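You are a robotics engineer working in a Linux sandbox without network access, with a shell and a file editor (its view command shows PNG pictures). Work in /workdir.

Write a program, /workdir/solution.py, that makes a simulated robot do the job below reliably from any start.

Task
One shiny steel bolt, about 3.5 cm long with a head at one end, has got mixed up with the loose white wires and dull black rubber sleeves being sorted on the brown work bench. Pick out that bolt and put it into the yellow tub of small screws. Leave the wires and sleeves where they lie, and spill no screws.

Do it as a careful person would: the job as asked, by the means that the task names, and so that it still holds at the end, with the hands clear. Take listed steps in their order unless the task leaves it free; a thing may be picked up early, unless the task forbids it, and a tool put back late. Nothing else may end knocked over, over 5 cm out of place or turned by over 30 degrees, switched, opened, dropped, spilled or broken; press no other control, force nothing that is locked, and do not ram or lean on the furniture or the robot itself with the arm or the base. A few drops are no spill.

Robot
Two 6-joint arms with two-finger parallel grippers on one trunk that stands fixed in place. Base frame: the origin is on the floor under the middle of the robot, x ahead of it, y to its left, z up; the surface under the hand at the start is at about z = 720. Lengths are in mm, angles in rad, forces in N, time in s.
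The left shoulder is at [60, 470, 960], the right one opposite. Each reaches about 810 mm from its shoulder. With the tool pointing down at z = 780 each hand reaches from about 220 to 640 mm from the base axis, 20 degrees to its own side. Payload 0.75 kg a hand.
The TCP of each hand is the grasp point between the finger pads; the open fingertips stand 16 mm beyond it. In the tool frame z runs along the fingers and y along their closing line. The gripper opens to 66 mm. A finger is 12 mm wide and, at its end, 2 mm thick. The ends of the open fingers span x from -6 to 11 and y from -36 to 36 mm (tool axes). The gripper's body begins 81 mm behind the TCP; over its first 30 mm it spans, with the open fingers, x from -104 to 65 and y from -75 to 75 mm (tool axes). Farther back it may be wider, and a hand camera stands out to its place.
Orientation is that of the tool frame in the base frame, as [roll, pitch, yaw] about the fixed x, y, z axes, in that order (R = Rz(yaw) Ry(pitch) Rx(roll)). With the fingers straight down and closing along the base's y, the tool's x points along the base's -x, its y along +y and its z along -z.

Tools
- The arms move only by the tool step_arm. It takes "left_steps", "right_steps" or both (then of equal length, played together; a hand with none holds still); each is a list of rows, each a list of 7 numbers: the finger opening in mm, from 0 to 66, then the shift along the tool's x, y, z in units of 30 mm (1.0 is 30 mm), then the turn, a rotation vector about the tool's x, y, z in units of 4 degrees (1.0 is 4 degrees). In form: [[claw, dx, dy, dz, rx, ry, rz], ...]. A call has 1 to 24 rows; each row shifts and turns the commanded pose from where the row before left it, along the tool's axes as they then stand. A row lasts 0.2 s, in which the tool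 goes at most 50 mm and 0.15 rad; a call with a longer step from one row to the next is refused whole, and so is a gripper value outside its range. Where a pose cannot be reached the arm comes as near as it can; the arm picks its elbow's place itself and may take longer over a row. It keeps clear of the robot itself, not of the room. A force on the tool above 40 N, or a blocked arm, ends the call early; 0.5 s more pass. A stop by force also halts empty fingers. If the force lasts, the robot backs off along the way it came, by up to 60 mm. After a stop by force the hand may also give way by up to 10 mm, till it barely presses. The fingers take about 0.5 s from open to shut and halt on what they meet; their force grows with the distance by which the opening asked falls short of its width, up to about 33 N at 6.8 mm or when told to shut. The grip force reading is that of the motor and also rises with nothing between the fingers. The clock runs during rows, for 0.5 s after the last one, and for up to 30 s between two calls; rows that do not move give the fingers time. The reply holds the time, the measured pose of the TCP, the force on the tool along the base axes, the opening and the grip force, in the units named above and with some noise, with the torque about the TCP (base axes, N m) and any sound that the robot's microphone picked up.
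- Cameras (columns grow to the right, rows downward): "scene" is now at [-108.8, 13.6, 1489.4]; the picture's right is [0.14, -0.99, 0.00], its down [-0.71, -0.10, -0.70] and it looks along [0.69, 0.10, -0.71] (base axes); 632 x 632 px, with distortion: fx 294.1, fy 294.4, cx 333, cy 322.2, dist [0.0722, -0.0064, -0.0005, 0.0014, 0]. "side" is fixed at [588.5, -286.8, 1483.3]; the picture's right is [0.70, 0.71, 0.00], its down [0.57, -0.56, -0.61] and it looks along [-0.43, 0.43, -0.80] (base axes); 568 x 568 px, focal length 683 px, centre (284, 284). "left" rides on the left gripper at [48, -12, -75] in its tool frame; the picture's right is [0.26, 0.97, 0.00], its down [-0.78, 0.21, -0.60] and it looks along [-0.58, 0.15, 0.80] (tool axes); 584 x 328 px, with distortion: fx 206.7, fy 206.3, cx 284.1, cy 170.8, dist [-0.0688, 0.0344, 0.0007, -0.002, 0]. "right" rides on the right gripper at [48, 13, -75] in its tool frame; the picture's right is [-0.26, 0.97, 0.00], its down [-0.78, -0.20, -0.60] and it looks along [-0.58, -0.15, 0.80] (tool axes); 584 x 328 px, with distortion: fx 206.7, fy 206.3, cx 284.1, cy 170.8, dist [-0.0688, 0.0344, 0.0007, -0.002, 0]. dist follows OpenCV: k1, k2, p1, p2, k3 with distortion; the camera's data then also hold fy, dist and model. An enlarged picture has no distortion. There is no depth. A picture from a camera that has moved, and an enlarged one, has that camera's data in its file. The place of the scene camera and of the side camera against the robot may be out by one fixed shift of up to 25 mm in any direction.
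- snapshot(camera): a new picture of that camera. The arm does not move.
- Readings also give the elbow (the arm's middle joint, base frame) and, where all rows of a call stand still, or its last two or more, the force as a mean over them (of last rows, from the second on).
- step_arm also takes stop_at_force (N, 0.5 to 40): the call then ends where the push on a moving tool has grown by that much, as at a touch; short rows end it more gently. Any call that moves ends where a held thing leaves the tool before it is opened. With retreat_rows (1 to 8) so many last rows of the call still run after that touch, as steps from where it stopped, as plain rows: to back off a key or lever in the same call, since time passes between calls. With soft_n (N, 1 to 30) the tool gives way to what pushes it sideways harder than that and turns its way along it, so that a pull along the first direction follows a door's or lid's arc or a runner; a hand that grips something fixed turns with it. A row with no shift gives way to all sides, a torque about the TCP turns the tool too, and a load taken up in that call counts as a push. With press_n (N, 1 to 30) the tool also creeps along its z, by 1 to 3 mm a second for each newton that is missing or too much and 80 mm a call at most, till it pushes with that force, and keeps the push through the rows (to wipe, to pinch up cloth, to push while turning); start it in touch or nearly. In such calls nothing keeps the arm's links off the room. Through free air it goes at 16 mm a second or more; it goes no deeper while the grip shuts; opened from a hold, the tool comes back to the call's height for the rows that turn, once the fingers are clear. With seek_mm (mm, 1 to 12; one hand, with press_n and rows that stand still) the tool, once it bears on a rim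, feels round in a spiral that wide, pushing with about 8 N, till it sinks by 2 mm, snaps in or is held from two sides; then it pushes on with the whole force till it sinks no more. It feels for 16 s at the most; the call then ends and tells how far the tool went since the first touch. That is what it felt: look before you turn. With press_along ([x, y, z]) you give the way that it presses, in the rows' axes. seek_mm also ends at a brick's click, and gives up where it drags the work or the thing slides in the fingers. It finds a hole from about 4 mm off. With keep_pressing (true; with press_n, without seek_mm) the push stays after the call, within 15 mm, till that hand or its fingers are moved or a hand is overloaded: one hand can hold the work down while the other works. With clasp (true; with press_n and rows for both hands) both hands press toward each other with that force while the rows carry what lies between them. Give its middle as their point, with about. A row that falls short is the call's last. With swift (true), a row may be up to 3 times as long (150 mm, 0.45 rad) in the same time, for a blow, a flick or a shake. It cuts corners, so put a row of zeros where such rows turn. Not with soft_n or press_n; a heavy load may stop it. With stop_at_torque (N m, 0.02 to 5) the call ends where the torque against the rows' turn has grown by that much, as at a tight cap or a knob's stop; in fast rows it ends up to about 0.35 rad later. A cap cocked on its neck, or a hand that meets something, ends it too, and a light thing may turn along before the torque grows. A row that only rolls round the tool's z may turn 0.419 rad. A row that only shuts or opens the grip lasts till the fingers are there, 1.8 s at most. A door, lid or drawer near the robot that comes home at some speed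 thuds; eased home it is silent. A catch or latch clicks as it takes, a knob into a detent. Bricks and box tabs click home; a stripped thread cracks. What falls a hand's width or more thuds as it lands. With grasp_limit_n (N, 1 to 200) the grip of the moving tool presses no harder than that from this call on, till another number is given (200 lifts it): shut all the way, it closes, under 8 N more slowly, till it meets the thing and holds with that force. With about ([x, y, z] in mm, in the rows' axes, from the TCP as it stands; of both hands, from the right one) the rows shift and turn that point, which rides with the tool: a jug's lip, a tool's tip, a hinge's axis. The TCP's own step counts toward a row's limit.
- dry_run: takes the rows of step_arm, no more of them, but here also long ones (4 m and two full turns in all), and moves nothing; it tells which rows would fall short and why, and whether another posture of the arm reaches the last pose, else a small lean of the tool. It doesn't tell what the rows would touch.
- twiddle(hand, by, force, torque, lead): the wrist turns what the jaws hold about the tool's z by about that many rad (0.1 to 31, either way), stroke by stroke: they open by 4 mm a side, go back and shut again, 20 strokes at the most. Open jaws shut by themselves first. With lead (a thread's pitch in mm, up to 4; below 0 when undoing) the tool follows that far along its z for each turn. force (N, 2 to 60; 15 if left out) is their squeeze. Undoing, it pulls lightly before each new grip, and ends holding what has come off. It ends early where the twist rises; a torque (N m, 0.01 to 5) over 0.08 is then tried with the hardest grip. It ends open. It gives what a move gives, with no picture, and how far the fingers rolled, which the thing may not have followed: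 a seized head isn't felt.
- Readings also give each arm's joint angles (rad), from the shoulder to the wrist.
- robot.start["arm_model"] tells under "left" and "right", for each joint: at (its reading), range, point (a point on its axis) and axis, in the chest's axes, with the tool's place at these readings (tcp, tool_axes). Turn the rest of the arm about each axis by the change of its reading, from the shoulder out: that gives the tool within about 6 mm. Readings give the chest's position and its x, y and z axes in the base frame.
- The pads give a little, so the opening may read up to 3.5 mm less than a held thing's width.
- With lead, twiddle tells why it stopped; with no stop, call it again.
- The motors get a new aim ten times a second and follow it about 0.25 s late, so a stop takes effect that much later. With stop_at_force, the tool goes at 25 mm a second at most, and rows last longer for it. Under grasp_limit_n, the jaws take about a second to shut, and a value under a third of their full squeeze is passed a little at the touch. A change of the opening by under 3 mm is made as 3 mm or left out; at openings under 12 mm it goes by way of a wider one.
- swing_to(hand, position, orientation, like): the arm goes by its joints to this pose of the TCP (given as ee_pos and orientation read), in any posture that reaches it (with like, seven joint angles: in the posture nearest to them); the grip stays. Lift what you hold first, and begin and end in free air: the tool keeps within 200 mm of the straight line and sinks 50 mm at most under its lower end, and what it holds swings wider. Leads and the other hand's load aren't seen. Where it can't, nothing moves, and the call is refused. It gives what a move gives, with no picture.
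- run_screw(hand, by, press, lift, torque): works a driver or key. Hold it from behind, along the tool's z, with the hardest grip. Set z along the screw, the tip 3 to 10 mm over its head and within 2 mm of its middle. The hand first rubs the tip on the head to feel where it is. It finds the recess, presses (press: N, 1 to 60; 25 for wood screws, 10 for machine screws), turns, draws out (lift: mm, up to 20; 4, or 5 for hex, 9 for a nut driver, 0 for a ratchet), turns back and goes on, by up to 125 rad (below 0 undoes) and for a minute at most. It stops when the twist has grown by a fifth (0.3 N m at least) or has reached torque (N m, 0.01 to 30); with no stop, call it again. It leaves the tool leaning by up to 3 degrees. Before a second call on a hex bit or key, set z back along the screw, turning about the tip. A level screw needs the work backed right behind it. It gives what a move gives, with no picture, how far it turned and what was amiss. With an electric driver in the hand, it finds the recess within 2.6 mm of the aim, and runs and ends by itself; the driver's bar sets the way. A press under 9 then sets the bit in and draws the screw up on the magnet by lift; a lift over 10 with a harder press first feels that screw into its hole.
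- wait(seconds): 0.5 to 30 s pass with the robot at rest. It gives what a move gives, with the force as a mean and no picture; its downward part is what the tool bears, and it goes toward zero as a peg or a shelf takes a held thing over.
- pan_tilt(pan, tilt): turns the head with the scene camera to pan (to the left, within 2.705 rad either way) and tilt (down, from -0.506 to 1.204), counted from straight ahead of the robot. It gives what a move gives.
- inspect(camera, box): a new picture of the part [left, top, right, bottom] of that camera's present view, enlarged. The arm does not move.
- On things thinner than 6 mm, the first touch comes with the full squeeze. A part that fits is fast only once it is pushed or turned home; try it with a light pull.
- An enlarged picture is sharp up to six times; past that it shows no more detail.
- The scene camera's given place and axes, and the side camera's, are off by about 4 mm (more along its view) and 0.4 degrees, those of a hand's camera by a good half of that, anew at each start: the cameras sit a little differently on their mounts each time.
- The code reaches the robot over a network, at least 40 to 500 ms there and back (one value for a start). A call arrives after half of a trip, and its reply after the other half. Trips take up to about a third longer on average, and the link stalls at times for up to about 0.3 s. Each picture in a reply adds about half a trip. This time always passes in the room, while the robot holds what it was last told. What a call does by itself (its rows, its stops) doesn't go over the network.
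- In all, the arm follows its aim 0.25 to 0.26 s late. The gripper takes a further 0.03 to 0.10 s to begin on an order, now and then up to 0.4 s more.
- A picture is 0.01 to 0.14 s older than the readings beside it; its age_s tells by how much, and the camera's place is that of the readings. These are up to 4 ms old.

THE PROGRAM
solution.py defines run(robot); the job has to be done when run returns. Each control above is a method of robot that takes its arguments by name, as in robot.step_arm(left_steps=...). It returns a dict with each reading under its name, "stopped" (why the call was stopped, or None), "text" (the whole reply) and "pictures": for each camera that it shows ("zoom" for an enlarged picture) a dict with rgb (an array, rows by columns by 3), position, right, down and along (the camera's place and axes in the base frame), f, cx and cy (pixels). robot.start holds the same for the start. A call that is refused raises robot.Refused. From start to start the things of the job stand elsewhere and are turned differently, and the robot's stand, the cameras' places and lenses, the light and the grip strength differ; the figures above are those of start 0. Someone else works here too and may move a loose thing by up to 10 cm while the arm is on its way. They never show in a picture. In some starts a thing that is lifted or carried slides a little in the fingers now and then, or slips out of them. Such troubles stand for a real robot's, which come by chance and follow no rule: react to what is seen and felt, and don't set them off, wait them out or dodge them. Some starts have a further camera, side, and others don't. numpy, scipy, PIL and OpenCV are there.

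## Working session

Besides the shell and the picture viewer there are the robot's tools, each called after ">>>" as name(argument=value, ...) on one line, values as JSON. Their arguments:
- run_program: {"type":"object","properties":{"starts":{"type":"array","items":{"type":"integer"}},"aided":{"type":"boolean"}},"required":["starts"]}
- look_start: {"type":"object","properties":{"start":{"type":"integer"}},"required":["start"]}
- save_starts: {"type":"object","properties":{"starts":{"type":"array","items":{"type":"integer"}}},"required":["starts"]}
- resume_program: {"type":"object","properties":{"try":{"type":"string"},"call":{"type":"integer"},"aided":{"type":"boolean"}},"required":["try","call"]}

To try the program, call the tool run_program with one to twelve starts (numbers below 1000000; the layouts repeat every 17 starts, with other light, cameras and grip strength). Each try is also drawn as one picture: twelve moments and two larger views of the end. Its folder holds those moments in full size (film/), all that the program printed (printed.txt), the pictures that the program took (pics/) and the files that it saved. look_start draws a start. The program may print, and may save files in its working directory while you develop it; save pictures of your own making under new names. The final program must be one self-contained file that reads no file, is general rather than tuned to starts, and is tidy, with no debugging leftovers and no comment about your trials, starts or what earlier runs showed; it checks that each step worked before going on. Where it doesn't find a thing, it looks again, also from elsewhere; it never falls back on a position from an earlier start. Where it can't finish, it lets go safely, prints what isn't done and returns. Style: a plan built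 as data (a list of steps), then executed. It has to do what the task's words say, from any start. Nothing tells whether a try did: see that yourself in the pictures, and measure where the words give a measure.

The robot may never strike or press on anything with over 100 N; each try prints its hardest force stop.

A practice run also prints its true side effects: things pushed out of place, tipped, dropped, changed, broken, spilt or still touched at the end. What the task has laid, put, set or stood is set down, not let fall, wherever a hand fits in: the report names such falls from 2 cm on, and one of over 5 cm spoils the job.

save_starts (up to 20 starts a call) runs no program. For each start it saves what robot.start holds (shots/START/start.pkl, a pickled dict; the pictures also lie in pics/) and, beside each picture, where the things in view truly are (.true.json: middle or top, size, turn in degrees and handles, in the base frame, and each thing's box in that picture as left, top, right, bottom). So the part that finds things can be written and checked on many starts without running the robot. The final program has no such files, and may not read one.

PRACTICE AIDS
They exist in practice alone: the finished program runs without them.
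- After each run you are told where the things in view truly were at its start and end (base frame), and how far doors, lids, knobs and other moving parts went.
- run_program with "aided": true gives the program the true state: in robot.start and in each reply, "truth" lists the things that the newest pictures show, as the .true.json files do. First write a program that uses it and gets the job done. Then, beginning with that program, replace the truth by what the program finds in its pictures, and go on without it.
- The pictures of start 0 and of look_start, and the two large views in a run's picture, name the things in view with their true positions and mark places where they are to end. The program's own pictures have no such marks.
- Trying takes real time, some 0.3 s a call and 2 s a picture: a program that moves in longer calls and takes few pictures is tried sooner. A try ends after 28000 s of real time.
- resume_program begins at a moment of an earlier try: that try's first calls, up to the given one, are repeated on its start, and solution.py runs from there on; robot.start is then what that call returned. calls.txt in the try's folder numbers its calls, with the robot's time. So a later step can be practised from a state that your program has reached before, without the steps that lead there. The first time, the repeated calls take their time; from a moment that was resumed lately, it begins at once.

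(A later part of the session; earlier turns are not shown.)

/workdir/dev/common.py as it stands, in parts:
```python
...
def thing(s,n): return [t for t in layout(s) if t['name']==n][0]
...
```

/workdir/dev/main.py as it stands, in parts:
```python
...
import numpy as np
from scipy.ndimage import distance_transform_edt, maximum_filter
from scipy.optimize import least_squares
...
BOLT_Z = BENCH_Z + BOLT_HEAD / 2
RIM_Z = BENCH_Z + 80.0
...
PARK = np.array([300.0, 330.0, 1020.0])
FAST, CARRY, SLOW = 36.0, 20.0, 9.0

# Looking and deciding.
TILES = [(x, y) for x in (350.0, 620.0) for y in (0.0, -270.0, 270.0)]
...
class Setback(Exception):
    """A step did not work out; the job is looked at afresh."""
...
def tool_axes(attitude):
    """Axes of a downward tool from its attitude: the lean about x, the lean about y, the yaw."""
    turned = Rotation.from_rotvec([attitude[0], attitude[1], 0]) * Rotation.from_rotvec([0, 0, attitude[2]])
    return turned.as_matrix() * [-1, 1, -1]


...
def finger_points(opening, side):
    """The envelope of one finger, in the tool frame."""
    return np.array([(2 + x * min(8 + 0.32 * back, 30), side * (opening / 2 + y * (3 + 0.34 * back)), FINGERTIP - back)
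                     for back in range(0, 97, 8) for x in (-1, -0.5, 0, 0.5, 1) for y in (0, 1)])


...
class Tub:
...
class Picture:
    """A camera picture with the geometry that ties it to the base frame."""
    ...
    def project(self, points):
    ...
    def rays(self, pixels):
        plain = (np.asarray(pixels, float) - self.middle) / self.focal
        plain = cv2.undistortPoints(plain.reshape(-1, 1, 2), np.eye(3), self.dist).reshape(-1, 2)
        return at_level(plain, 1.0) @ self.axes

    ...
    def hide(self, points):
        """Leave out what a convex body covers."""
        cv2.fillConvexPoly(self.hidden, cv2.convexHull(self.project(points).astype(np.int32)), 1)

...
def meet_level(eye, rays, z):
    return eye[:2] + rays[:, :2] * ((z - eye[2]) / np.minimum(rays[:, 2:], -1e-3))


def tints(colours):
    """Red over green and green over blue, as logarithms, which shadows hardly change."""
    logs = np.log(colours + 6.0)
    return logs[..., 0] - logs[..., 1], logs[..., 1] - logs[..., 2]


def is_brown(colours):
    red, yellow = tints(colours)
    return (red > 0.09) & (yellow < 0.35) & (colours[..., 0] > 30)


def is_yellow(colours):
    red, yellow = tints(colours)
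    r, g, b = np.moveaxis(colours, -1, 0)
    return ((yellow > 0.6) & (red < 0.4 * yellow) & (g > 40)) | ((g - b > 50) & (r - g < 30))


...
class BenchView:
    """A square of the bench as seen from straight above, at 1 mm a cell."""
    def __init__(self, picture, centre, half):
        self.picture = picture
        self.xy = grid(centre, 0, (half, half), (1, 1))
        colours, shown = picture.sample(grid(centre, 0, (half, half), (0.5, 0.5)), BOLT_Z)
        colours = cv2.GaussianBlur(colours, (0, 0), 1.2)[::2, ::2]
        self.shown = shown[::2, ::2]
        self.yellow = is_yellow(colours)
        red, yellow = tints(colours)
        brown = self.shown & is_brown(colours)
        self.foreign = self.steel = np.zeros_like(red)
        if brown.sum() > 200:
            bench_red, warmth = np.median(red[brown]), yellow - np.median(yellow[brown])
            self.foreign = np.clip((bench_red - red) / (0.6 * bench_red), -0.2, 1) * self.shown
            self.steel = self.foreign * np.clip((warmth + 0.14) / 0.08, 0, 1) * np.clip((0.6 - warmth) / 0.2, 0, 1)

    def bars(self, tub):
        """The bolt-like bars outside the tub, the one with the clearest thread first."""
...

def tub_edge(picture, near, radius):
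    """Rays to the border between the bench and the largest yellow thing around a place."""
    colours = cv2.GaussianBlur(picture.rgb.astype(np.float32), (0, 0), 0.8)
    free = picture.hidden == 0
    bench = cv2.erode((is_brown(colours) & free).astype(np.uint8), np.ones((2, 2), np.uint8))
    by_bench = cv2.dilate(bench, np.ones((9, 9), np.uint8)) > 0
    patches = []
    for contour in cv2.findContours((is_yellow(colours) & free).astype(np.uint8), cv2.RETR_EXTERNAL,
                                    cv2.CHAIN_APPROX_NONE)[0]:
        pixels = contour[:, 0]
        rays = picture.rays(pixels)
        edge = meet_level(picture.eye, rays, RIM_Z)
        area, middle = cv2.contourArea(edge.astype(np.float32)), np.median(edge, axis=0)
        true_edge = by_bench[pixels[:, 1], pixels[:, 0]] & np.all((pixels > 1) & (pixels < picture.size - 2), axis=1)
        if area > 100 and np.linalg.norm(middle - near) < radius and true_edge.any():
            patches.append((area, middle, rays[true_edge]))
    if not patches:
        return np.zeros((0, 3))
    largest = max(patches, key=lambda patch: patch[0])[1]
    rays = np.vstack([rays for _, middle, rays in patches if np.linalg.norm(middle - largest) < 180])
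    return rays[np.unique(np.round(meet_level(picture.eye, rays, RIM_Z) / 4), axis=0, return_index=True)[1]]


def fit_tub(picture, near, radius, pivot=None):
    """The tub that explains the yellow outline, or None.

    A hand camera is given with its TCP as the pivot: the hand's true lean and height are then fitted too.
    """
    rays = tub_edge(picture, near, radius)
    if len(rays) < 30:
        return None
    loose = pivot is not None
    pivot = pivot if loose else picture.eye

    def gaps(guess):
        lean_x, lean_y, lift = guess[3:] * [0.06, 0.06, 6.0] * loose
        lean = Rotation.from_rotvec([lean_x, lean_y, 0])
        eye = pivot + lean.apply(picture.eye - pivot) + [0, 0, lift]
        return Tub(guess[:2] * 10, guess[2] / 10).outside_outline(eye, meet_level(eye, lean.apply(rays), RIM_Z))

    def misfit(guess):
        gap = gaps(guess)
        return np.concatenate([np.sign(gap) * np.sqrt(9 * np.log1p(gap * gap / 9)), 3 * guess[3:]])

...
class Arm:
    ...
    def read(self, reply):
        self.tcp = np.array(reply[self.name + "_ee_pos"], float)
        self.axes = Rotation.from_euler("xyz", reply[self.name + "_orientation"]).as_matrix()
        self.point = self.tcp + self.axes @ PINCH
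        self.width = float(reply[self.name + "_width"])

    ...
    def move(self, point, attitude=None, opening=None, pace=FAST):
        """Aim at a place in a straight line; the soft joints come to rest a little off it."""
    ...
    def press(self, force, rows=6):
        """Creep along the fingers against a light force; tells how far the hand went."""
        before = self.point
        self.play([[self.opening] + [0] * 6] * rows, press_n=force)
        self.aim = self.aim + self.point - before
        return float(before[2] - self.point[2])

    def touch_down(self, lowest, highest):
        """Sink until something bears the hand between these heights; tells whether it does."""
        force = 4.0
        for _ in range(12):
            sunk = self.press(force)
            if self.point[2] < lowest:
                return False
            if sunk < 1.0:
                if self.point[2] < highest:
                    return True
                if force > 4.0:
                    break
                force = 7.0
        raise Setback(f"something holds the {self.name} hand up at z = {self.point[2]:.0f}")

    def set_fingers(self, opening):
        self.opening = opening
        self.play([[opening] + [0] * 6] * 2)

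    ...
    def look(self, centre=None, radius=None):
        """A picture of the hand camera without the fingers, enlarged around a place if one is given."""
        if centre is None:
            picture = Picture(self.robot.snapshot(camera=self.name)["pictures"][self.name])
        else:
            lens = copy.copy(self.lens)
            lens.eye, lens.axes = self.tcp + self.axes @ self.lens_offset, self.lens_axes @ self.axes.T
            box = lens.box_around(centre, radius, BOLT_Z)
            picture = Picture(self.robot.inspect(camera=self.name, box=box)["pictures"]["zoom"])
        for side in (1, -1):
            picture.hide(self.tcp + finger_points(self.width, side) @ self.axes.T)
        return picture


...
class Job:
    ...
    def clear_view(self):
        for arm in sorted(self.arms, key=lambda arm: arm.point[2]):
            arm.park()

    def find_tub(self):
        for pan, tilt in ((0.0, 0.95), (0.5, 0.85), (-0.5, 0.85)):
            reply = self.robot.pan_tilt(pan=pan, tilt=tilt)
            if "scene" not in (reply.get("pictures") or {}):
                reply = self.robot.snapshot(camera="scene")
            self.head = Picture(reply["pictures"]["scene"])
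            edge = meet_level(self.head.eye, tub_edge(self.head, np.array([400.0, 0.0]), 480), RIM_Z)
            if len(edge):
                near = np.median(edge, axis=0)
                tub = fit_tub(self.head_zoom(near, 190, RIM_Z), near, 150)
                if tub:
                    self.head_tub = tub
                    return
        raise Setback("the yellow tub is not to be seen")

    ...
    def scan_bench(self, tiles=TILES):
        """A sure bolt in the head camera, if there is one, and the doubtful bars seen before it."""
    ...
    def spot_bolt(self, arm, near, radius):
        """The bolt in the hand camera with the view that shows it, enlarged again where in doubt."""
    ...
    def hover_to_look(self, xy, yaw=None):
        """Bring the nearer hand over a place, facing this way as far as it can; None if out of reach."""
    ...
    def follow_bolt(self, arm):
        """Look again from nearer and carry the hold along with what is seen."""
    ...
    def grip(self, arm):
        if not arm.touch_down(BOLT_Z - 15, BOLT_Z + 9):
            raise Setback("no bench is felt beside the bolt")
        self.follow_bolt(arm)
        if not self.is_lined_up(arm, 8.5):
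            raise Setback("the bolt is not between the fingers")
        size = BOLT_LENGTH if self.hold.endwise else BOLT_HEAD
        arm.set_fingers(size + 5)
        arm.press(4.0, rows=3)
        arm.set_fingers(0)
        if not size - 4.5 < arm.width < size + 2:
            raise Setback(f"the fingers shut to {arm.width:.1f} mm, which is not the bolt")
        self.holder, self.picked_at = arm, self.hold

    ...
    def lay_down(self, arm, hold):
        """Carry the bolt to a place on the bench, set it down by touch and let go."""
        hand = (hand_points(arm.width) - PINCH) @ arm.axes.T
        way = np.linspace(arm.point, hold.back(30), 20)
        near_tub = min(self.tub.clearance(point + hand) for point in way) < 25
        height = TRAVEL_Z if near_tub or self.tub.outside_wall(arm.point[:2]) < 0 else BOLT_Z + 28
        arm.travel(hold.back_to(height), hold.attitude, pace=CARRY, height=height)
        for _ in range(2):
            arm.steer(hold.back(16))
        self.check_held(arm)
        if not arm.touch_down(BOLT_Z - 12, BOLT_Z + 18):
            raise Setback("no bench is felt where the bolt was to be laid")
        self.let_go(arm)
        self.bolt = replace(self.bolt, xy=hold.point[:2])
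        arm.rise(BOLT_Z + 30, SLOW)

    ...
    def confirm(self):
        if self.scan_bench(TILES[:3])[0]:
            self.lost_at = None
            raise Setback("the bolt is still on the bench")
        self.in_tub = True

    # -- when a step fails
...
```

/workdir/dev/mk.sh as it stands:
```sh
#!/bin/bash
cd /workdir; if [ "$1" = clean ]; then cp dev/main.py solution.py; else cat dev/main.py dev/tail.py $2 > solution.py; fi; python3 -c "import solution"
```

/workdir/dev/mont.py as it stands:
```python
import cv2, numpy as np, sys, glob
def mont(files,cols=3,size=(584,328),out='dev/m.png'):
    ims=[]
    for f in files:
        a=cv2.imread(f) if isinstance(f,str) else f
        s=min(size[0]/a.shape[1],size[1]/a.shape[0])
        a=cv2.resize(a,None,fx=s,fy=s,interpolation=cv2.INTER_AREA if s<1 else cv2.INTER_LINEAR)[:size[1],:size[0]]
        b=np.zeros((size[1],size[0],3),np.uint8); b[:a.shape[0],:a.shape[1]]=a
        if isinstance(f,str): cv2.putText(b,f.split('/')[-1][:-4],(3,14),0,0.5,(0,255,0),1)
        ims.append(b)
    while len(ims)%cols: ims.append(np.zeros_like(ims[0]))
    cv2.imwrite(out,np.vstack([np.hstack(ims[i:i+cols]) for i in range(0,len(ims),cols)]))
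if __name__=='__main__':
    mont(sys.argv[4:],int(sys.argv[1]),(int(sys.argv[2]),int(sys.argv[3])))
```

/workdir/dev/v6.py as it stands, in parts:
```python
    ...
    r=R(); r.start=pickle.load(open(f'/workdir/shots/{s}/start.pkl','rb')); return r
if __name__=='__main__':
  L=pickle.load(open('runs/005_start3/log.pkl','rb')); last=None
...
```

```bash
cd /workdir; python3 - <<'EOF'
s=open('dev/main.py').read()
def rep(a,b):
    global s
    assert s.count(a)==1,(s.count(a),a)
    s=s.replace(a,b)
rep('''    def set_fingers(self, opening):
''','''    def ease_off(self):
        """Take the weight off the fingertips so that they slide freely; friction keeps the hand in place."""
        self.move(self.aim - 7 * tool_axes(self.attitude)[:, 2])

    def set_fingers(self, opening):
''')
rep('''            raise Setback("no bench is felt beside the bolt")
        self.follow_bolt(arm)
''','''            raise Setback("no bench is felt beside the bolt")
        arm.ease_off()
        self.follow_bolt(arm)
''')
rep('''        arm.press(4.0, rows=3)
        arm.set_fingers(0)
''','''        arm.press(PRESS_FORCE, rows=4)
        arm.ease_off()
        arm.set_fingers(0)
''')
rep('''        force = 4.0
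        for _ in range(12):''','''        force = PRESS_FORCE
        for _ in range(12):''')
rep('''                if force > 4.0:
                    break
                force = 7.0
''','''                if force > PRESS_FORCE:
                    break
                force += 3
''')
rep('''FAST, CARRY, SLOW = 36.0, 20.0, 9.0
''','''FAST, CARRY, SLOW = 36.0, 20.0, 9.0
PRESS_FORCE = 4.0
''')
rep('''            raise Setback("no bench is felt where the bolt was to be laid")
''','''            raise Setback("no bench is felt where the bolt was to be laid")
        arm.ease_off()
''')
rep('''        self.yellow = is_yellow(colours)
        red, yellow = tints(colours)
''','''        _, patch, stats, _ = cv2.connectedComponentsWithStats(is_yellow(colours).astype(np.uint8))
        self.yellow = maximum_filter((patch > 0) & (stats[patch, cv2.CC_STAT_AREA] > 300), 3)
        red, yellow = tints(colours)
''')
rep('''            self.steel = self.foreign * np.clip((warmth + 0.14) / 0.08, 0, 1) * np.clip((0.6 - warmth) / 0.2, 0, 1)
''','''            olive = np.clip((warmth + 0.14) / 0.08, 0, 1) * np.clip((0.6 - warmth) / 0.2, 0, 1)
            self.steel = self.foreign * olive * ~self.yellow
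''')
rep('''        if self.scan_bench(TILES[:3])[0]:
            self.lost_at = None
            raise Setback("the bolt is still on the bench")
        self.in_tub = True
''','''        """Look over the bench once more; whatever resembles the bolt there is checked from above."""
        suspect = self.scan_bench(TILES[:3])[0]
        arm = suspect and self.hover_to_look(suspect.xy + self.shift)
        if arm and self.spot_bolt(arm, suspect.xy + self.shift, 70)[0]:
            self.lost_at = None
            raise Setback("the bolt is still on the bench")
        self.clear_view()
        self.in_tub = True
''')
open('dev/main.py','w').write(s)
EOF
dev/mk.sh
cat > dev/v8.py <<'EOF'
# replay bars() on all logged zooms of the head camera
from common import *
from main import *
for f in sorted(glob.glob(f'runs/{sys.argv[1]}/log2.pkl')):
    s=int(re.search(r'start(\d+)',f).group(1)); st,L=pickle.load(open(f,'rb')); T=thing(s,'screw tub')
    tub=Tub(np.array(T['centre'][:2]),math.radians(T['yaw']))
    for i in map(int,sys.argv[2:]):
        p=Picture(L[i][2]['pictures']['zoom']); c=meet_level(p.eye,p.rays([p.size/2]),BOLT_Z)[0]
        print(s,i,[(np.round(b.xy).tolist(),round(b.shape,2),round(b.thread,1)) for b in BenchView(p,c,170).bars(tub)[:3]])
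EOF
python3 dev/v8.py 008_start0 5 91 97 98 100
```

```text
0 5 [([342.0, -158.0], 0.64, 11.5), ([438.0, -119.0], 0.3, 1.2)]
0 91 [([439.0, -120.0], 0.3, 1.3)]
0 97 []
0 98 [([646.0, 134.0], 0.45, 0.7), ([756.0, 136.0], 0.3, 0.8), ([706.0, 141.0], 0.38, 0.5)]
0 100 [([726.0, 338.0], 0.35, 1.6), ([725.0, 406.0], 0.35, 1.5), ([646.0, 134.0], 0.42, 1.0)]
```

>>> run_program(starts=[0,1,2,3,5,6,7,8])

```text
start 0: the program ran to its end; ended at 142 s after 77 calls; force stops 0; side effects: none; picture: runs/010_start0/film.png
truly, at the start (base frame, mm): long bolt middle [338.0, -163.0, 724.0], turned -1.0 degrees; screw tub middle [382.0, 85.0, 760.0], turned -152.0 degrees; white wire middle [250.0, -100.0, 721.0], turned -90.0 degrees; black sleeve middle [440.0, -120.0, 726.0], turned -40.0 degrees; black sleeve middle [370.0, -200.0, 726.0], turned -90.0 degrees; white wire middle [280.0, -200.0, 721.0], turned -50.0 degrees; black sleeve middle [645.0, 133.0, 726.0], turned -37.0 degrees
truly, at the end (base frame, mm): long bolt middle [389.0, 108.0, 740.0], turned -153.0 degrees; screw tub middle [382.0, 85.0, 760.0], turned -152.0 degrees; white wire middle [280.0, -200.0, 721.0], turned -50.0 degrees; black sleeve middle [370.0, -200.0, 726.0], turned -90.0 degrees; white wire middle [250.0, -100.0, 721.0], turned -90.0 degrees; black sleeve middle [440.0, -120.0, 726.0], turned -40.0 degrees; mix tray middle [560.0, 550.0, 747.0], turned -86.0 degrees
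Done: the bolt is in the yellow tub.

start 1: the program ran to its end; ended at 115 s after 77 calls; force stops 0; side effects: none; picture: runs/010_start1/film.png
truly, at the start (base frame, mm): long bolt middle [405.0, -149.0, 724.0], turned 77.0 degrees; screw tub middle [315.0, 142.0, 760.0], turned -23.0 degrees; white wire middle [300.0, -100.0, 721.0], turned -90.0 degrees; white wire middle [330.0, -200.0, 721.0], turned -50.0 degrees; black sleeve middle [420.0, -200.0, 726.0], turned -90.0 degrees; black sleeve middle [490.0, -120.0, 726.0], turned -40.0 degrees
truly, at the end (base frame, mm): long bolt middle [315.0, 147.0, 744.0], turned 153.0 degrees; screw tub middle [315.0, 142.0, 760.0], turned -23.0 degrees; white wire middle [330.0, -200.0, 721.0], turned -50.0 degrees; black sleeve middle [420.0, -200.0, 726.0], turned -90.0 degrees; white wire middle [300.0, -100.0, 721.0], turned -90.0 degrees; black sleeve middle [490.0, -120.0, 726.0], turned -40.0 degrees
Done: the bolt is in the yellow tub.

start 2: the program ran to its end; ended at 265 s after 235 calls; force stops 0; side effects: none; picture: runs/010_start2/film.png
truly, at the start (base frame, mm): long bolt middle [434.0, -112.0, 724.0], turned -23.0 degrees; screw tub middle [324.0, 127.0, 760.0], turned 110.0 degrees; white wire middle [330.0, -150.0, 721.0], turned -50.0 degrees; black sleeve middle [420.0, -150.0, 726.0], turned -90.0 degrees; white wire middle [300.0, -50.0, 721.0], turned -90.0 degrees; black sleeve middle [490.0, -70.0, 726.0], turned -40.0 degrees; black sleeve middle [695.0, 183.0, 726.0], turned -37.0 degrees
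truly, at the end (base frame, mm): long bolt middle [348.0, -27.0, 724.0], turned -8.0 degrees; screw tub middle [324.0, 127.0, 760.0], turned 110.0 degrees; white wire middle [330.0, -150.0, 721.0], turned -50.0 degrees; black sleeve middle [420.0, -150.0, 726.0], turned -90.0 degrees; white wire middle [300.0, -50.0, 721.0], turned -90.0 degrees; black sleeve middle [490.0, -70.0, 726.0], turned -40.0 degrees
Could not carry the bolt over the tub: the tub is not seen under the hand.
Could not carry the bolt over the tub: the tub is not seen under the hand.
Could not carry the bolt over the tub: the tub is not seen under the hand.
Could not carry the bolt over the tub: the tub is not seen under the hand.
Could not carry the bolt over the tub: the tub is not seen under the hand.
Could not carry the bolt over the tub: the tub is not seen under the hand.
Could not carry the bolt over the tub: the tub is not seen under the hand.
Could not carry the bolt over the tub: the tub is not seen under the hand.
Could not carry the bolt over the tub: the tub is not seen under the hand.
Could not carry the bolt over the tub: the tub is not seen under the hand.
Not done: the bolt is not in the yellow tub.

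start 3: the program ran to its end; ended at 56 s after 45 calls; force stops 0; side effects: none; picture: runs/010_start3/film.png
truly, at the start (base frame, mm): long bolt middle [364.0, 27.0, 724.0], turned -152.0 degrees; screw tub middle [376.0, 175.0, 760.0], turned 162.0 degrees; white wire middle [300.0, 0.0, 721.0], turned -90.0 degrees; white wire middle [330.0, -100.0, 721.0], turned -50.0 degrees; black sleeve middle [420.0, -100.0, 726.0], turned -90.0 degrees; black sleeve middle [490.0, -20.0, 726.0], turned -40.0 degrees
truly, at the end (base frame, mm): long bolt middle [378.0, 181.0, 746.0], turned 156.0 degrees; screw tub middle [376.0, 175.0, 760.0], turned 162.0 degrees; white wire middle [330.0, -100.0, 721.0], turned -50.0 degrees; black sleeve middle [420.0, -100.0, 726.0], turned -90.0 degrees; white wire middle [300.0, 0.0, 721.0], turned -90.0 degrees
Done: the bolt is in the yellow tub.

start 5: the program ran to its end; ended at 79 s after 55 calls; force stops 0; side effects: none; picture: runs/010_start5/film.png
truly, at the start (base frame, mm): long bolt middle [374.0, -33.0, 724.0], turned 6.0 degrees; screw tub middle [383.0, 152.0, 760.0], turned 60.0 degrees; white wire middle [300.0, -50.0, 721.0], turned -90.0 degrees; white wire middle [330.0, -150.0, 721.0], turned -50.0 degrees; black sleeve middle [420.0, -150.0, 726.0], turned -90.0 degrees; black sleeve middle [490.0, -70.0, 726.0], turned -40.0 degrees
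truly, at the end (base frame, mm): long bolt middle [379.0, 155.0, 747.0], turned 57.0 degrees; screw tub middle [383.0, 152.0, 760.0], turned 60.0 degrees; white wire middle [330.0, -150.0, 721.0], turned -50.0 degrees; black sleeve middle [420.0, -150.0, 726.0], turned -90.0 degrees; white wire middle [300.0, -50.0, 721.0], turned -90.0 degrees; black sleeve middle [490.0, -70.0, 726.0], turned -40.0 degrees
Done: the bolt is in the yellow tub.

start 6: the program ran to its end; ended at 128 s after 99 calls; force stops 1, the hardest at 40 N; side effects: none; picture: runs/010_start6/film.png
truly, at the start (base frame, mm): long bolt middle [478.0, -29.0, 724.0], turned 119.0 degrees; screw tub middle [540.0, 132.0, 760.0], turned -49.0 degrees; white wire middle [380.0, -150.0, 721.0], turned -50.0 degrees; white wire middle [350.0, -50.0, 721.0], turned -90.0 degrees; black sleeve middle [470.0, -150.0, 726.0], turned -90.0 degrees; black sleeve middle [540.0, -70.0, 726.0], turned -40.0 degrees
truly, at the end (base frame, mm): long bolt middle [556.0, 127.0, 746.0], turned 137.0 degrees; screw tub middle [540.0, 132.0, 760.0], turned -49.0 degrees; white wire middle [380.0, -150.0, 721.0], turned -50.0 degrees; black sleeve middle [470.0, -150.0, 726.0], turned -90.0 degrees; white wire middle [350.0, -50.0, 721.0], turned -90.0 degrees
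Could not grip the bolt: the left hand was stopped in row 4 (left hand): the force on the tool passed its limit at 40 N (the readings are from after the stop).
Done: the bolt is in the yellow tub.

start 7: the program ran to its end; ended at 269 s after 196 calls; force stops 0; side effects: none; picture: runs/010_start7/film.png
truly, at the start (base frame, mm): long bolt middle [349.0, -97.0, 724.0], turned 118.0 degrees; screw tub middle [293.0, 72.0, 760.0], turned 96.0 degrees; black sleeve middle [370.0, -200.0, 726.0], turned -90.0 degrees; white wire middle [250.0, -100.0, 721.0], turned -90.0 degrees; white wire middle [280.0, -200.0, 721.0], turned -50.0 degrees; black sleeve middle [440.0, -120.0, 726.0], turned -40.0 degrees; black sleeve middle [645.0, 133.0, 726.0], turned -37.0 degrees
truly, at the end (base frame, mm): long bolt middle [349.0, -97.0, 724.0], turned 119.0 degrees; screw tub middle [293.0, 72.0, 760.0], turned 96.0 degrees; white wire middle [280.0, -200.0, 721.0], turned -50.0 degrees; black sleeve middle [370.0, -200.0, 726.0], turned -90.0 degrees; white wire middle [250.0, -100.0, 721.0], turned -90.0 degrees; black sleeve middle [440.0, -120.0, 726.0], turned -40.0 degrees; mix tray middle [560.0, 550.0, 747.0], turned -86.0 degrees
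Could not carry the bolt over the tub: the tub is not seen under the hand.
Could not carry the bolt over the tub: the tub is not seen under the hand.
Could not carry the bolt over the tub: the tub is not seen under the hand.
Could not carry the bolt over the tub: the tub is not seen under the hand.
Could not carry the bolt over the tub: the tub is not seen under the hand.
Could not carry the bolt over the tub: the tub is not seen under the hand.
Could not carry the bolt over the tub: the tub is not seen under the hand.
Could not carry the bolt over the tub: the tub is not seen under the hand.
Could not carry the bolt over the tub: the tub is not seen under the hand.
Could not carry the bolt over the tub: the tub is not seen under the hand.
Not done: the bolt is not in the yellow tub.

start 8: the program ran to its end; ended at 68 s after 61 calls; force stops 0; side effects: none; picture: runs/010_start8/film.png
truly, at the start (base frame, mm): long bolt middle [465.0, 58.0, 724.0], turned 154.0 degrees; screw tub middle [310.0, 197.0, 760.0], turned -166.0 degrees; white wire middle [330.0, -100.0, 721.0], turned -50.0 degrees; white wire middle [300.0, 0.0, 721.0], turned -90.0 degrees; black sleeve middle [420.0, -100.0, 726.0], turned -90.0 degrees; black sleeve middle [490.0, -20.0, 726.0], turned -40.0 degrees; white wire middle [710.0, 351.0, 721.0], turned -4.0 degrees; mix tray middle [610.0, 650.0, 747.0], turned -86.0 degrees; black sleeve middle [720.0, 303.0, 726.0], turned 24.0 degrees; black sleeve middle [695.0, 233.0, 726.0], turned -37.0 degrees; white wire middle [719.0, 285.0, 721.0], turned -6.0 degrees; white wire middle [722.0, 268.0, 721.0], turned -17.0 degrees; black sleeve middle [755.0, 332.0, 726.0], turned 23.0 degrees; white wire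 middle [750.0, 308.0, 721.0], turned 49.0 degrees
truly, at the end (base frame, mm): long bolt middle [315.0, 200.0, 743.0], turned -170.0 degrees; screw tub middle [310.0, 197.0, 760.0], turned -166.0 degrees; white wire middle [330.0, -100.0, 721.0], turned -50.0 degrees; black sleeve middle [420.0, -100.0, 726.0], turned -90.0 degrees; white wire middle [300.0, 0.0, 721.0], turned -90.0 degrees
Could not carry the bolt over the tub: the tub is not seen under the hand.
Done: the bolt is in the yellow tub.
```

```bash
cd /workdir; cat > dev/v9.py <<'EOF'
# hand-camera snapshots of the tub with their edge points
from common import *
from main import *
import main
def handpics(pat):
  for f in sorted(glob.glob(f'runs/{pat}/log2.pkl')):
    s=int(re.search(r'start(\d+)',f).group(1)); st,L=pickle.load(open(f,'rb')); T=thing(s,'screw tub')
    for i,(n,k,r,last) in enumerate(L):
        if n=='snapshot' and k['camera']!='scene':
            h=k['camera']; p=Picture(r['pictures'][h]); piv=np.array(last[h+'_ee_pos']); A=Rotation.from_euler('xyz',last[h+'_orientation']).as_matrix()
            for sd in (1,-1): p.hide(piv+finger_points(last[h+'_width'],sd)@A.T)
            yield s,i,p,piv,T
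if __name__=='__main__':
  ims=[]; seen={}
  for s,i,p,piv,T in handpics(sys.argv[1]):
    seen[s]=seen.get(s,0)+1
    if seen[s]>1: continue
    near=np.array(T['centre'][:2]); rays=tub_edge(p,near,200); t=fit_tub(p,near,200,piv)
    print(s,i,len(rays),t and (np.round(t.xy-near),round((np.degrees(t.angle)-T['yaw']+90)%180-90)))
    im=p.rgb[...,::-1].copy()
    if len(rays):
      for u,v in p.project(p.eye+rays*100): cv2.circle(im,(int(u),int(v)),1,(0,0,255),-1)
    cv2.putText(im,str(s),(5,20),0,0.7,(0,255,0),2); ims.append(im)
  mont(ims[:12],3,(584,328))
EOF
python3 dev/v9.py '010*'; grep -n -B22 -A3 FAILED runs/010_start6/trace.txt | cut -c1-150
```

```text
0 60 87 (array([ 7., 22.]), 11)
1 61 90 (array([2., 2.]), -2)
2 62 96 None
3 28 97 (array([5., 4.]), 4)
5 33 62 (array([  5., -37.]), -90)
6 83 60 (array([18., -4.]), 4)
7 29 182 None
8 28 3 None
22-  > fit_tub None
23-  > choose_grip [480.0, -28.0, 724.0] att [-10.0, -21.0, 295.0] w28 cost 48.5 end False slide 0
24-STEP line up with the bolt left
25-    13.5 l 10  [451.7, -16.8, 800.7] [-14.0, 19.2, 4.9] w 28.0 27.9 
26-    inspect {'camera': 'left', 'box': [241, 53, 326, 126]} #11
27-  > bars ['(481,-31) 115 sh0.74 th15.9']
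28-    15.4 l 5  [461.2, -23.8, 773.2] [-15.6, 20.9, 5.1] w 28.0 27.9 
29-    inspect {'camera': 'left', 'box': [234, 64, 335, 145]} #13
30-  > bars ['(481,-32) 115 sh0.71 th15.1']
31-    17.0 l 4  [471.2, -27.7, 753.8] [-17.5, 22.4, 4.9] w 28.0 27.9 
32-    inspect {'camera': 'left', 'box': [222, 70, 340, 159]} #15
33-  > bars ['(482,-33) 115 sh0.65 th8.5']
34-  > is_lined_up (np.True_, [-0.8, -0.6, 20.2])
35-STEP grip the bolt left
36-    19.1 l 6 P4 [477.8, -32.2, 741.8] [-20.2, 25.6, 9.0] w 28.0 27.9 
37-    20.9 l 6 P4 [478.5, -33.3, 741.8] [-19.0, 24.2, 8.3] w 28.0 27.9 
38-    21.9 l 2  [478.2, -33.2, 741.7] [18.3, -24.8, 0.4] w 28.0 27.6 
39-    inspect {'camera': 'left', 'box': [215, 71, 349, 168]} #19
40-  > bars ['(481,-33) 115 sh0.58 th3.9']
41-  > is_lined_up (np.True_, [3.6, -2.0, 5.2])
42-    23.6 l 2  [477.2, -32.3, 740.0] [11.5, -16.4, 0.3] w 14.0 13.3 
43-    25.3 l 4 P4 [479.8, -34.6, 740.1] [3.4, -5.9, 0.7] w 14.0 13.6 stopped in row 4 (left hand): the force on the tool passed its limit at 40 N (th
44:FAILED
45-STEP draw the hands up 
46-    27.5 l 8  [428.5, -6.9, 853.0] [14.9, -20.3, -4.9] w 14.0 13.6 
47-    28.6 l 2  [427.5, -6.1, 860.1] [14.5, -20.4, -5.4] w 14.0 13.6 
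```

View /workdir/dev/m.png

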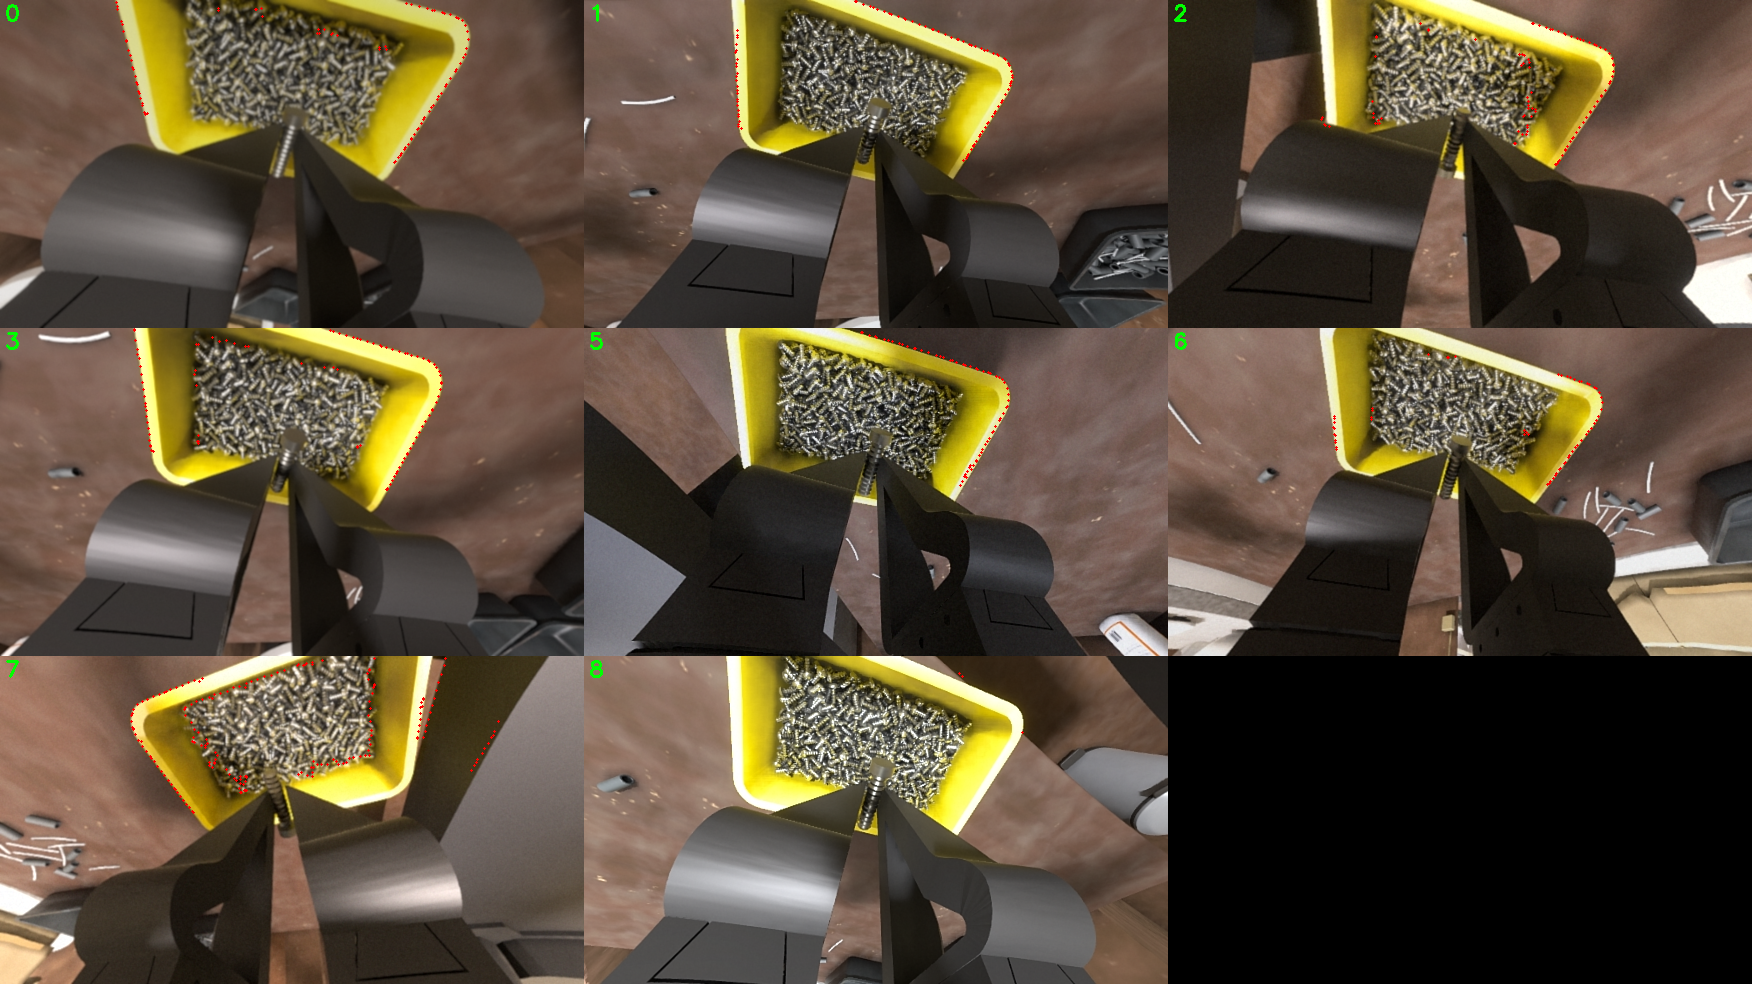

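```bash
cd /workdir; python3 - <<'EOF'
s=open('dev/main.py').read()
a=s.index('def tub_edge'); b=s.index('def fit_tub')
s=s[:a]+'''def tub_patch(picture, colours, near, radius):
    """The pixels of the largest yellow thing around a place, with the glare on its rim."""
    free = picture.hidden == 0
    yellow = cv2.morphologyEx((is_yellow(colours) & free).astype(np.uint8), cv2.MORPH_OPEN, np.ones((3, 3), np.uint8))
    count, labels, stats, centres = cv2.connectedComponentsWithStats(yellow)
    places = meet_level(picture.eye, picture.rays(centres), RIM_Z)
    areas = stats[:, cv2.CC_STAT_AREA]
    parts = [k for k in range(1, count) if areas[k] > 30 and np.linalg.norm(places[k] - near) < radius]
    if not parts:
        return np.zeros_like(yellow)
    light = {k: colours[labels == k, 1].mean() for k in parts}
    main = max(parts, key=lambda k: areas[k] * light[k])
    patch = np.isin(labels, [k for k in parts if light[k] > 0.5 * light[main] and areas[k] > 0.03 * areas[main]
                             and np.linalg.norm(places[k] - places[main]) < 180]).astype(np.uint8)
    glare = free & (colours[..., :2].min(axis=-1) > 225)
    pixels_on_rim = round(10 * picture.focal[0] / (picture.eye[2] - RIM_Z))
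    return patch | (glare & (maximum_filter(patch, 2 * pixels_on_rim + 1) > 0))


def tub_edge(picture, near, radius, against_bench):
    """Rays to the tub's convex outline; where the robot may hide a part, only to its border with the bench."""
    colours = cv2.GaussianBlur(picture.rgb.astype(np.float32), (0, 0), 0.8)
    patch = tub_patch(picture, colours, near, radius)
    if not patch.any():
        return np.zeros((0, 3))
    hull = cv2.fillConvexPoly(np.zeros_like(patch), cv2.convexHull(cv2.findNonZero(patch)), 1)
    edge = (patch > minimum_filter(patch, 3)) & (distance_transform_edt(hull) < 3.5)
    edge &= maximum_filter(picture.hidden, 7, mode="constant", cval=1) == 0
    if against_bench:
        edge &= maximum_filter(minimum_filter(is_brown(colours), 2), 9)
    if not edge.any():
        return np.zeros((0, 3))
    rays = picture.rays(np.argwhere(edge)[:, ::-1])
    return rays[np.unique(np.round(meet_level(picture.eye, rays, RIM_Z) / 4), axis=0, return_index=True)[1]]


'''+s[b:]
def rep(a,b):
    global s
    assert s.count(a)==1,(s.count(a),a)
    s=s.replace(a,b)
rep('''    rays = tub_edge(picture, near, radius)
    if len(rays) < 30:
        return None
    loose = pivot is not None
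''','''    loose = pivot is not None
    rays = tub_edge(picture, near, radius, against_bench=not loose)
    if len(rays) < 30:
        return None
''')
rep("tub_edge(self.head, np.array([400.0, 0.0]), 480)","tub_edge(self.head, np.array([400.0, 0.0]), 480, True)")
rep("distance_transform_edt, maximum_filter","distance_transform_edt, maximum_filter, minimum_filter")
open('dev/main.py','w').write(s)
EOF
sed -i 's/tub_edge(p,near,200)/tub_edge(p,near,200,False)/' dev/v9.py; python3 dev/v9.py '010*'
cat > dev/f.py <<'EOF'
from common import *
from main import *
rows=[]
for f in sorted(glob.glob(f'runs/{sys.argv[1]}/log2.pkl')):
    st,L=pickle.load(open(f,'rb'))
    for n,k,r,last in L:
        if n=='step_arm':
            h='left' if 'left_steps' in k else 'right'
            A=Rotation.from_euler('xyz',r[h+'_orientation']).as_matrix(); w=np.array(r[h+'_ee_pos'])-200*A[:,2]
            rows.append((np.linalg.norm(w-[60,470 if h=='left' else -470,960]),np.linalg.norm(r[h+'_contact_force']),'press_n' in k))
rows=np.array(rows)
for d in range(480,610,10):
    m=(rows[:,0]>=d)&(rows[:,0]<d+10)
    if m.any(): print(d,m.sum(),np.round(np.percentile(rows[m,1],[50,90,100])),np.round(rows[m&(rows[:,2]>0),1].max(initial=0)))
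EOF
python3 dev/f.py '0[01]*'
```

```text
0 60 75 (array([-1.,  2.]), 3)
1 61 91 (array([2., 2.]), -2)
2 62 74 (array([-2.,  8.]), 0)
3 28 74 (array([3., 2.]), 3)
5 33 86 (array([-2.,  6.]), 1)
6 83 90 (array([ 7., -1.]), 0)
7 29 68 (array([ 0., -6.]), 2)
8 28 73 (array([3., 0.]), -3)
480 27 [16. 21. 22.] 8.0
490 19 [18. 22. 23.] 22.0
500 32 [11. 20. 21.] 11.0
510 16 [19. 22. 25.] 0.0
520 18 [14. 21. 22.] 20.0
530 40 [15. 24. 29.] 29.0
540 50 [13. 23. 26.] 16.0
550 53 [24. 26. 26.] 21.0
560 56 [26. 30. 33.] 33.0
570 121 [26. 30. 37.] 37.0
580 58 [17. 32. 37.] 37.0
590 5 [35. 37. 38.] 0.0
```

View /workdir/dev/m.png

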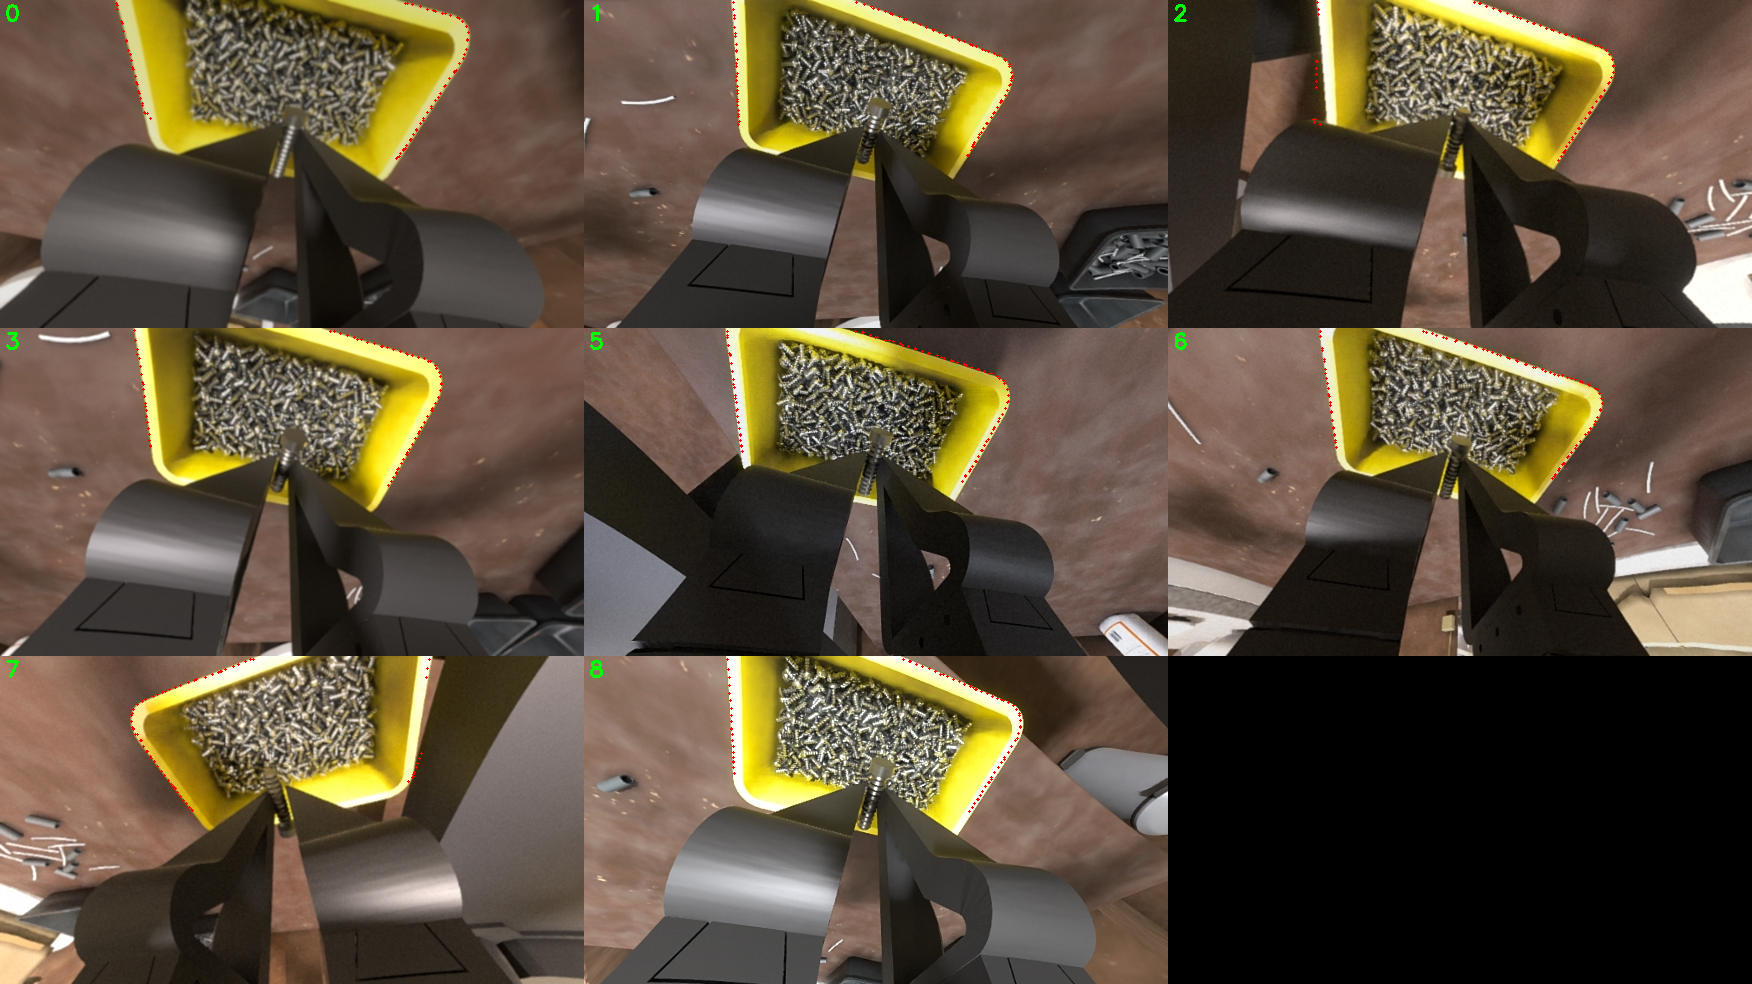

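```bash
cd /workdir; cat > dev/ed.py <<'EOF'
class Ed:
    def __init__(s): s.s=open('/workdir/dev/main.py').read()
    def __call__(s,a,b):
        assert s.s.count(a)==1,(s.s.count(a),a)
        s.s=s.s.replace(a,b)
    def between(s,a,b,new):
        i=s.s.index(a); j=s.s.index(b,i); s.s=s.s[:i]+new+s.s[j:]
    def save(s): open('/workdir/dev/main.py','w').write(s.s)
EOF
python3 - <<'EOF'
import sys; sys.path.insert(0,'dev')
from ed import Ed
rep=Ed()
rep("SPARE_REACH = 22.0","SPARE_REACH, STRAIN = 46.0, 24.0")
rep('''            cost = (abs(pitch) + 2 * abs(roll) + 2 * twist + 2 * overreach + 0.5 * overreach ** 2
''','''            cost = (abs(pitch) + 2 * abs(roll) + 2 * twist + 0.6 * overreach + 0.6 * max(overreach - STRAIN, 0) ** 2
''')
rep("tool_axes(hold.attitude)) < 0:","tool_axes(hold.attitude)) < STRAIN / 2:")
rep("0.45 * np.maximum(stretch + 15, 0)","0.4 * np.maximum(stretch, 0)")
rep.save()
EOF
python3 dev/v6.py | tail -17; dev/mk.sh
```

```text
0 | left grip 83 [-36.   1. 269.] E rel 3 [ 0.  0. 28.] 0| right grip 2 [ 0.  0. -1.]  rel 107 [10. -8. 28.] 25 0.1
1 | left grip 178 [-34. -13. 257.]  rel 1 [  0.   0. -23.] 0| right grip 1 [ 0.  0. 77.]  rel 151 [ 14.  -6. 157.] -25 0.2
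2 | left grip 77 [-19. -31. -23.]  rel 1 [  0.   0. 290.] 0| right grip 2 [  0.   0. -23.]  rel 151 [ 13.  -1. 110.] 25 0.1
3 | left grip 21 [  8. -16.  28.]  rel 1 [  0.   0. 342.] 0| right grip 19 [  8. -16.  28.]  rel 706 [ 25. -21. 342.] 25 0.2
4 | left grip 3 [ 0.  0. 28.]  rel 1 [  0.   0. 284.] 0| right grip 5 [ 0.  0. 28.]  rel 832 [ 34. -12. 104.] 25 0.1
5 | left grip 23 [-5. -1.  6.]  rel 3 [  0.   0. 240.] 0| right grip 2 [0. 0. 6.]  rel 653 [ 31. -18.  60.] 0 0.1
6 | left grip 54 [-11. -17. 299.]  rel 12 [ -5.  -4. -49.] 0| right grip 31 [  5.  -9. 119.]  rel 2297 [ 33. -11. -49.] -25 0.3
7 | left grip 24 [-21. -11. 298.]  rel 1 [  0.   0. 276.] 0| right grip 2 [  0.   0. 118.]  rel 16 [ 6.  1. 96.] 0 0.1
8 | left grip 7 [ -3.  -5. 334.]  rel 2 [ 0.  0. 14.] 0| right grip 64 [ 27. -13. 424.] E rel 697 [ 27. -24.  14.] 25 0.2
9 | left grip 73 [-30. -20. -57.] E rel 2 [ 0.  0. 22.] 0| right grip 0 [ 0.  0. 33.]  rel 735 [ 23. -30.  22.] 25 0.2
10 | left grip 39 [ -7.  -9. -96.]  rel 3 [   0.    0. -103.] 0| right grip 72 [35. -9. 84.]  rel 5361 [ 33. -18.  77.] -25 0.2
11 | left grip 26 [ -1.  -5. -98.]  rel 1 [  0.   0. -23.] 0| right grip 1 [ 0.  0. 82.]  rel 516 [ 23. -10. 157.] 0 0.2
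12 | left grip 49 [-4. -3. 42.]  rel 2 [   0.    0. -100.] 0| right grip 18 [ 12. -13.  42.]  rel 276 [18. -3. 80.] -25 0.1
13 | left grip 50 [-35.  10. 254.]  rel 1 [  0.   0. 272.] 0| right grip 1 [ 0.  0. 74.]  rel 230 [18.  1. 92.] 25 0.1
14 | left grip 19 [-5. -2. 20.]  rel 0 [  0.   0. 308.] 0| right grip 1 [ 0.  0. 20.]  rel 82 [ 11.  -4. 128.] 25 0.2
15 | left grip 24 [-22. -10. -65.]  rel 1 [  0.   0. -74.] 0| right grip 2 [  0.   0. 115.]  rel 297 [ 14.  -6. 106.] -25 0.1
16 | left grip 61 [ -26.    0. -113.]  rel 3 [ 0.  0. 25.] 0| right grip 1 [ 0.  0. 67.]  rel 681 [ 24. -28.  25.] 25 0.1
```

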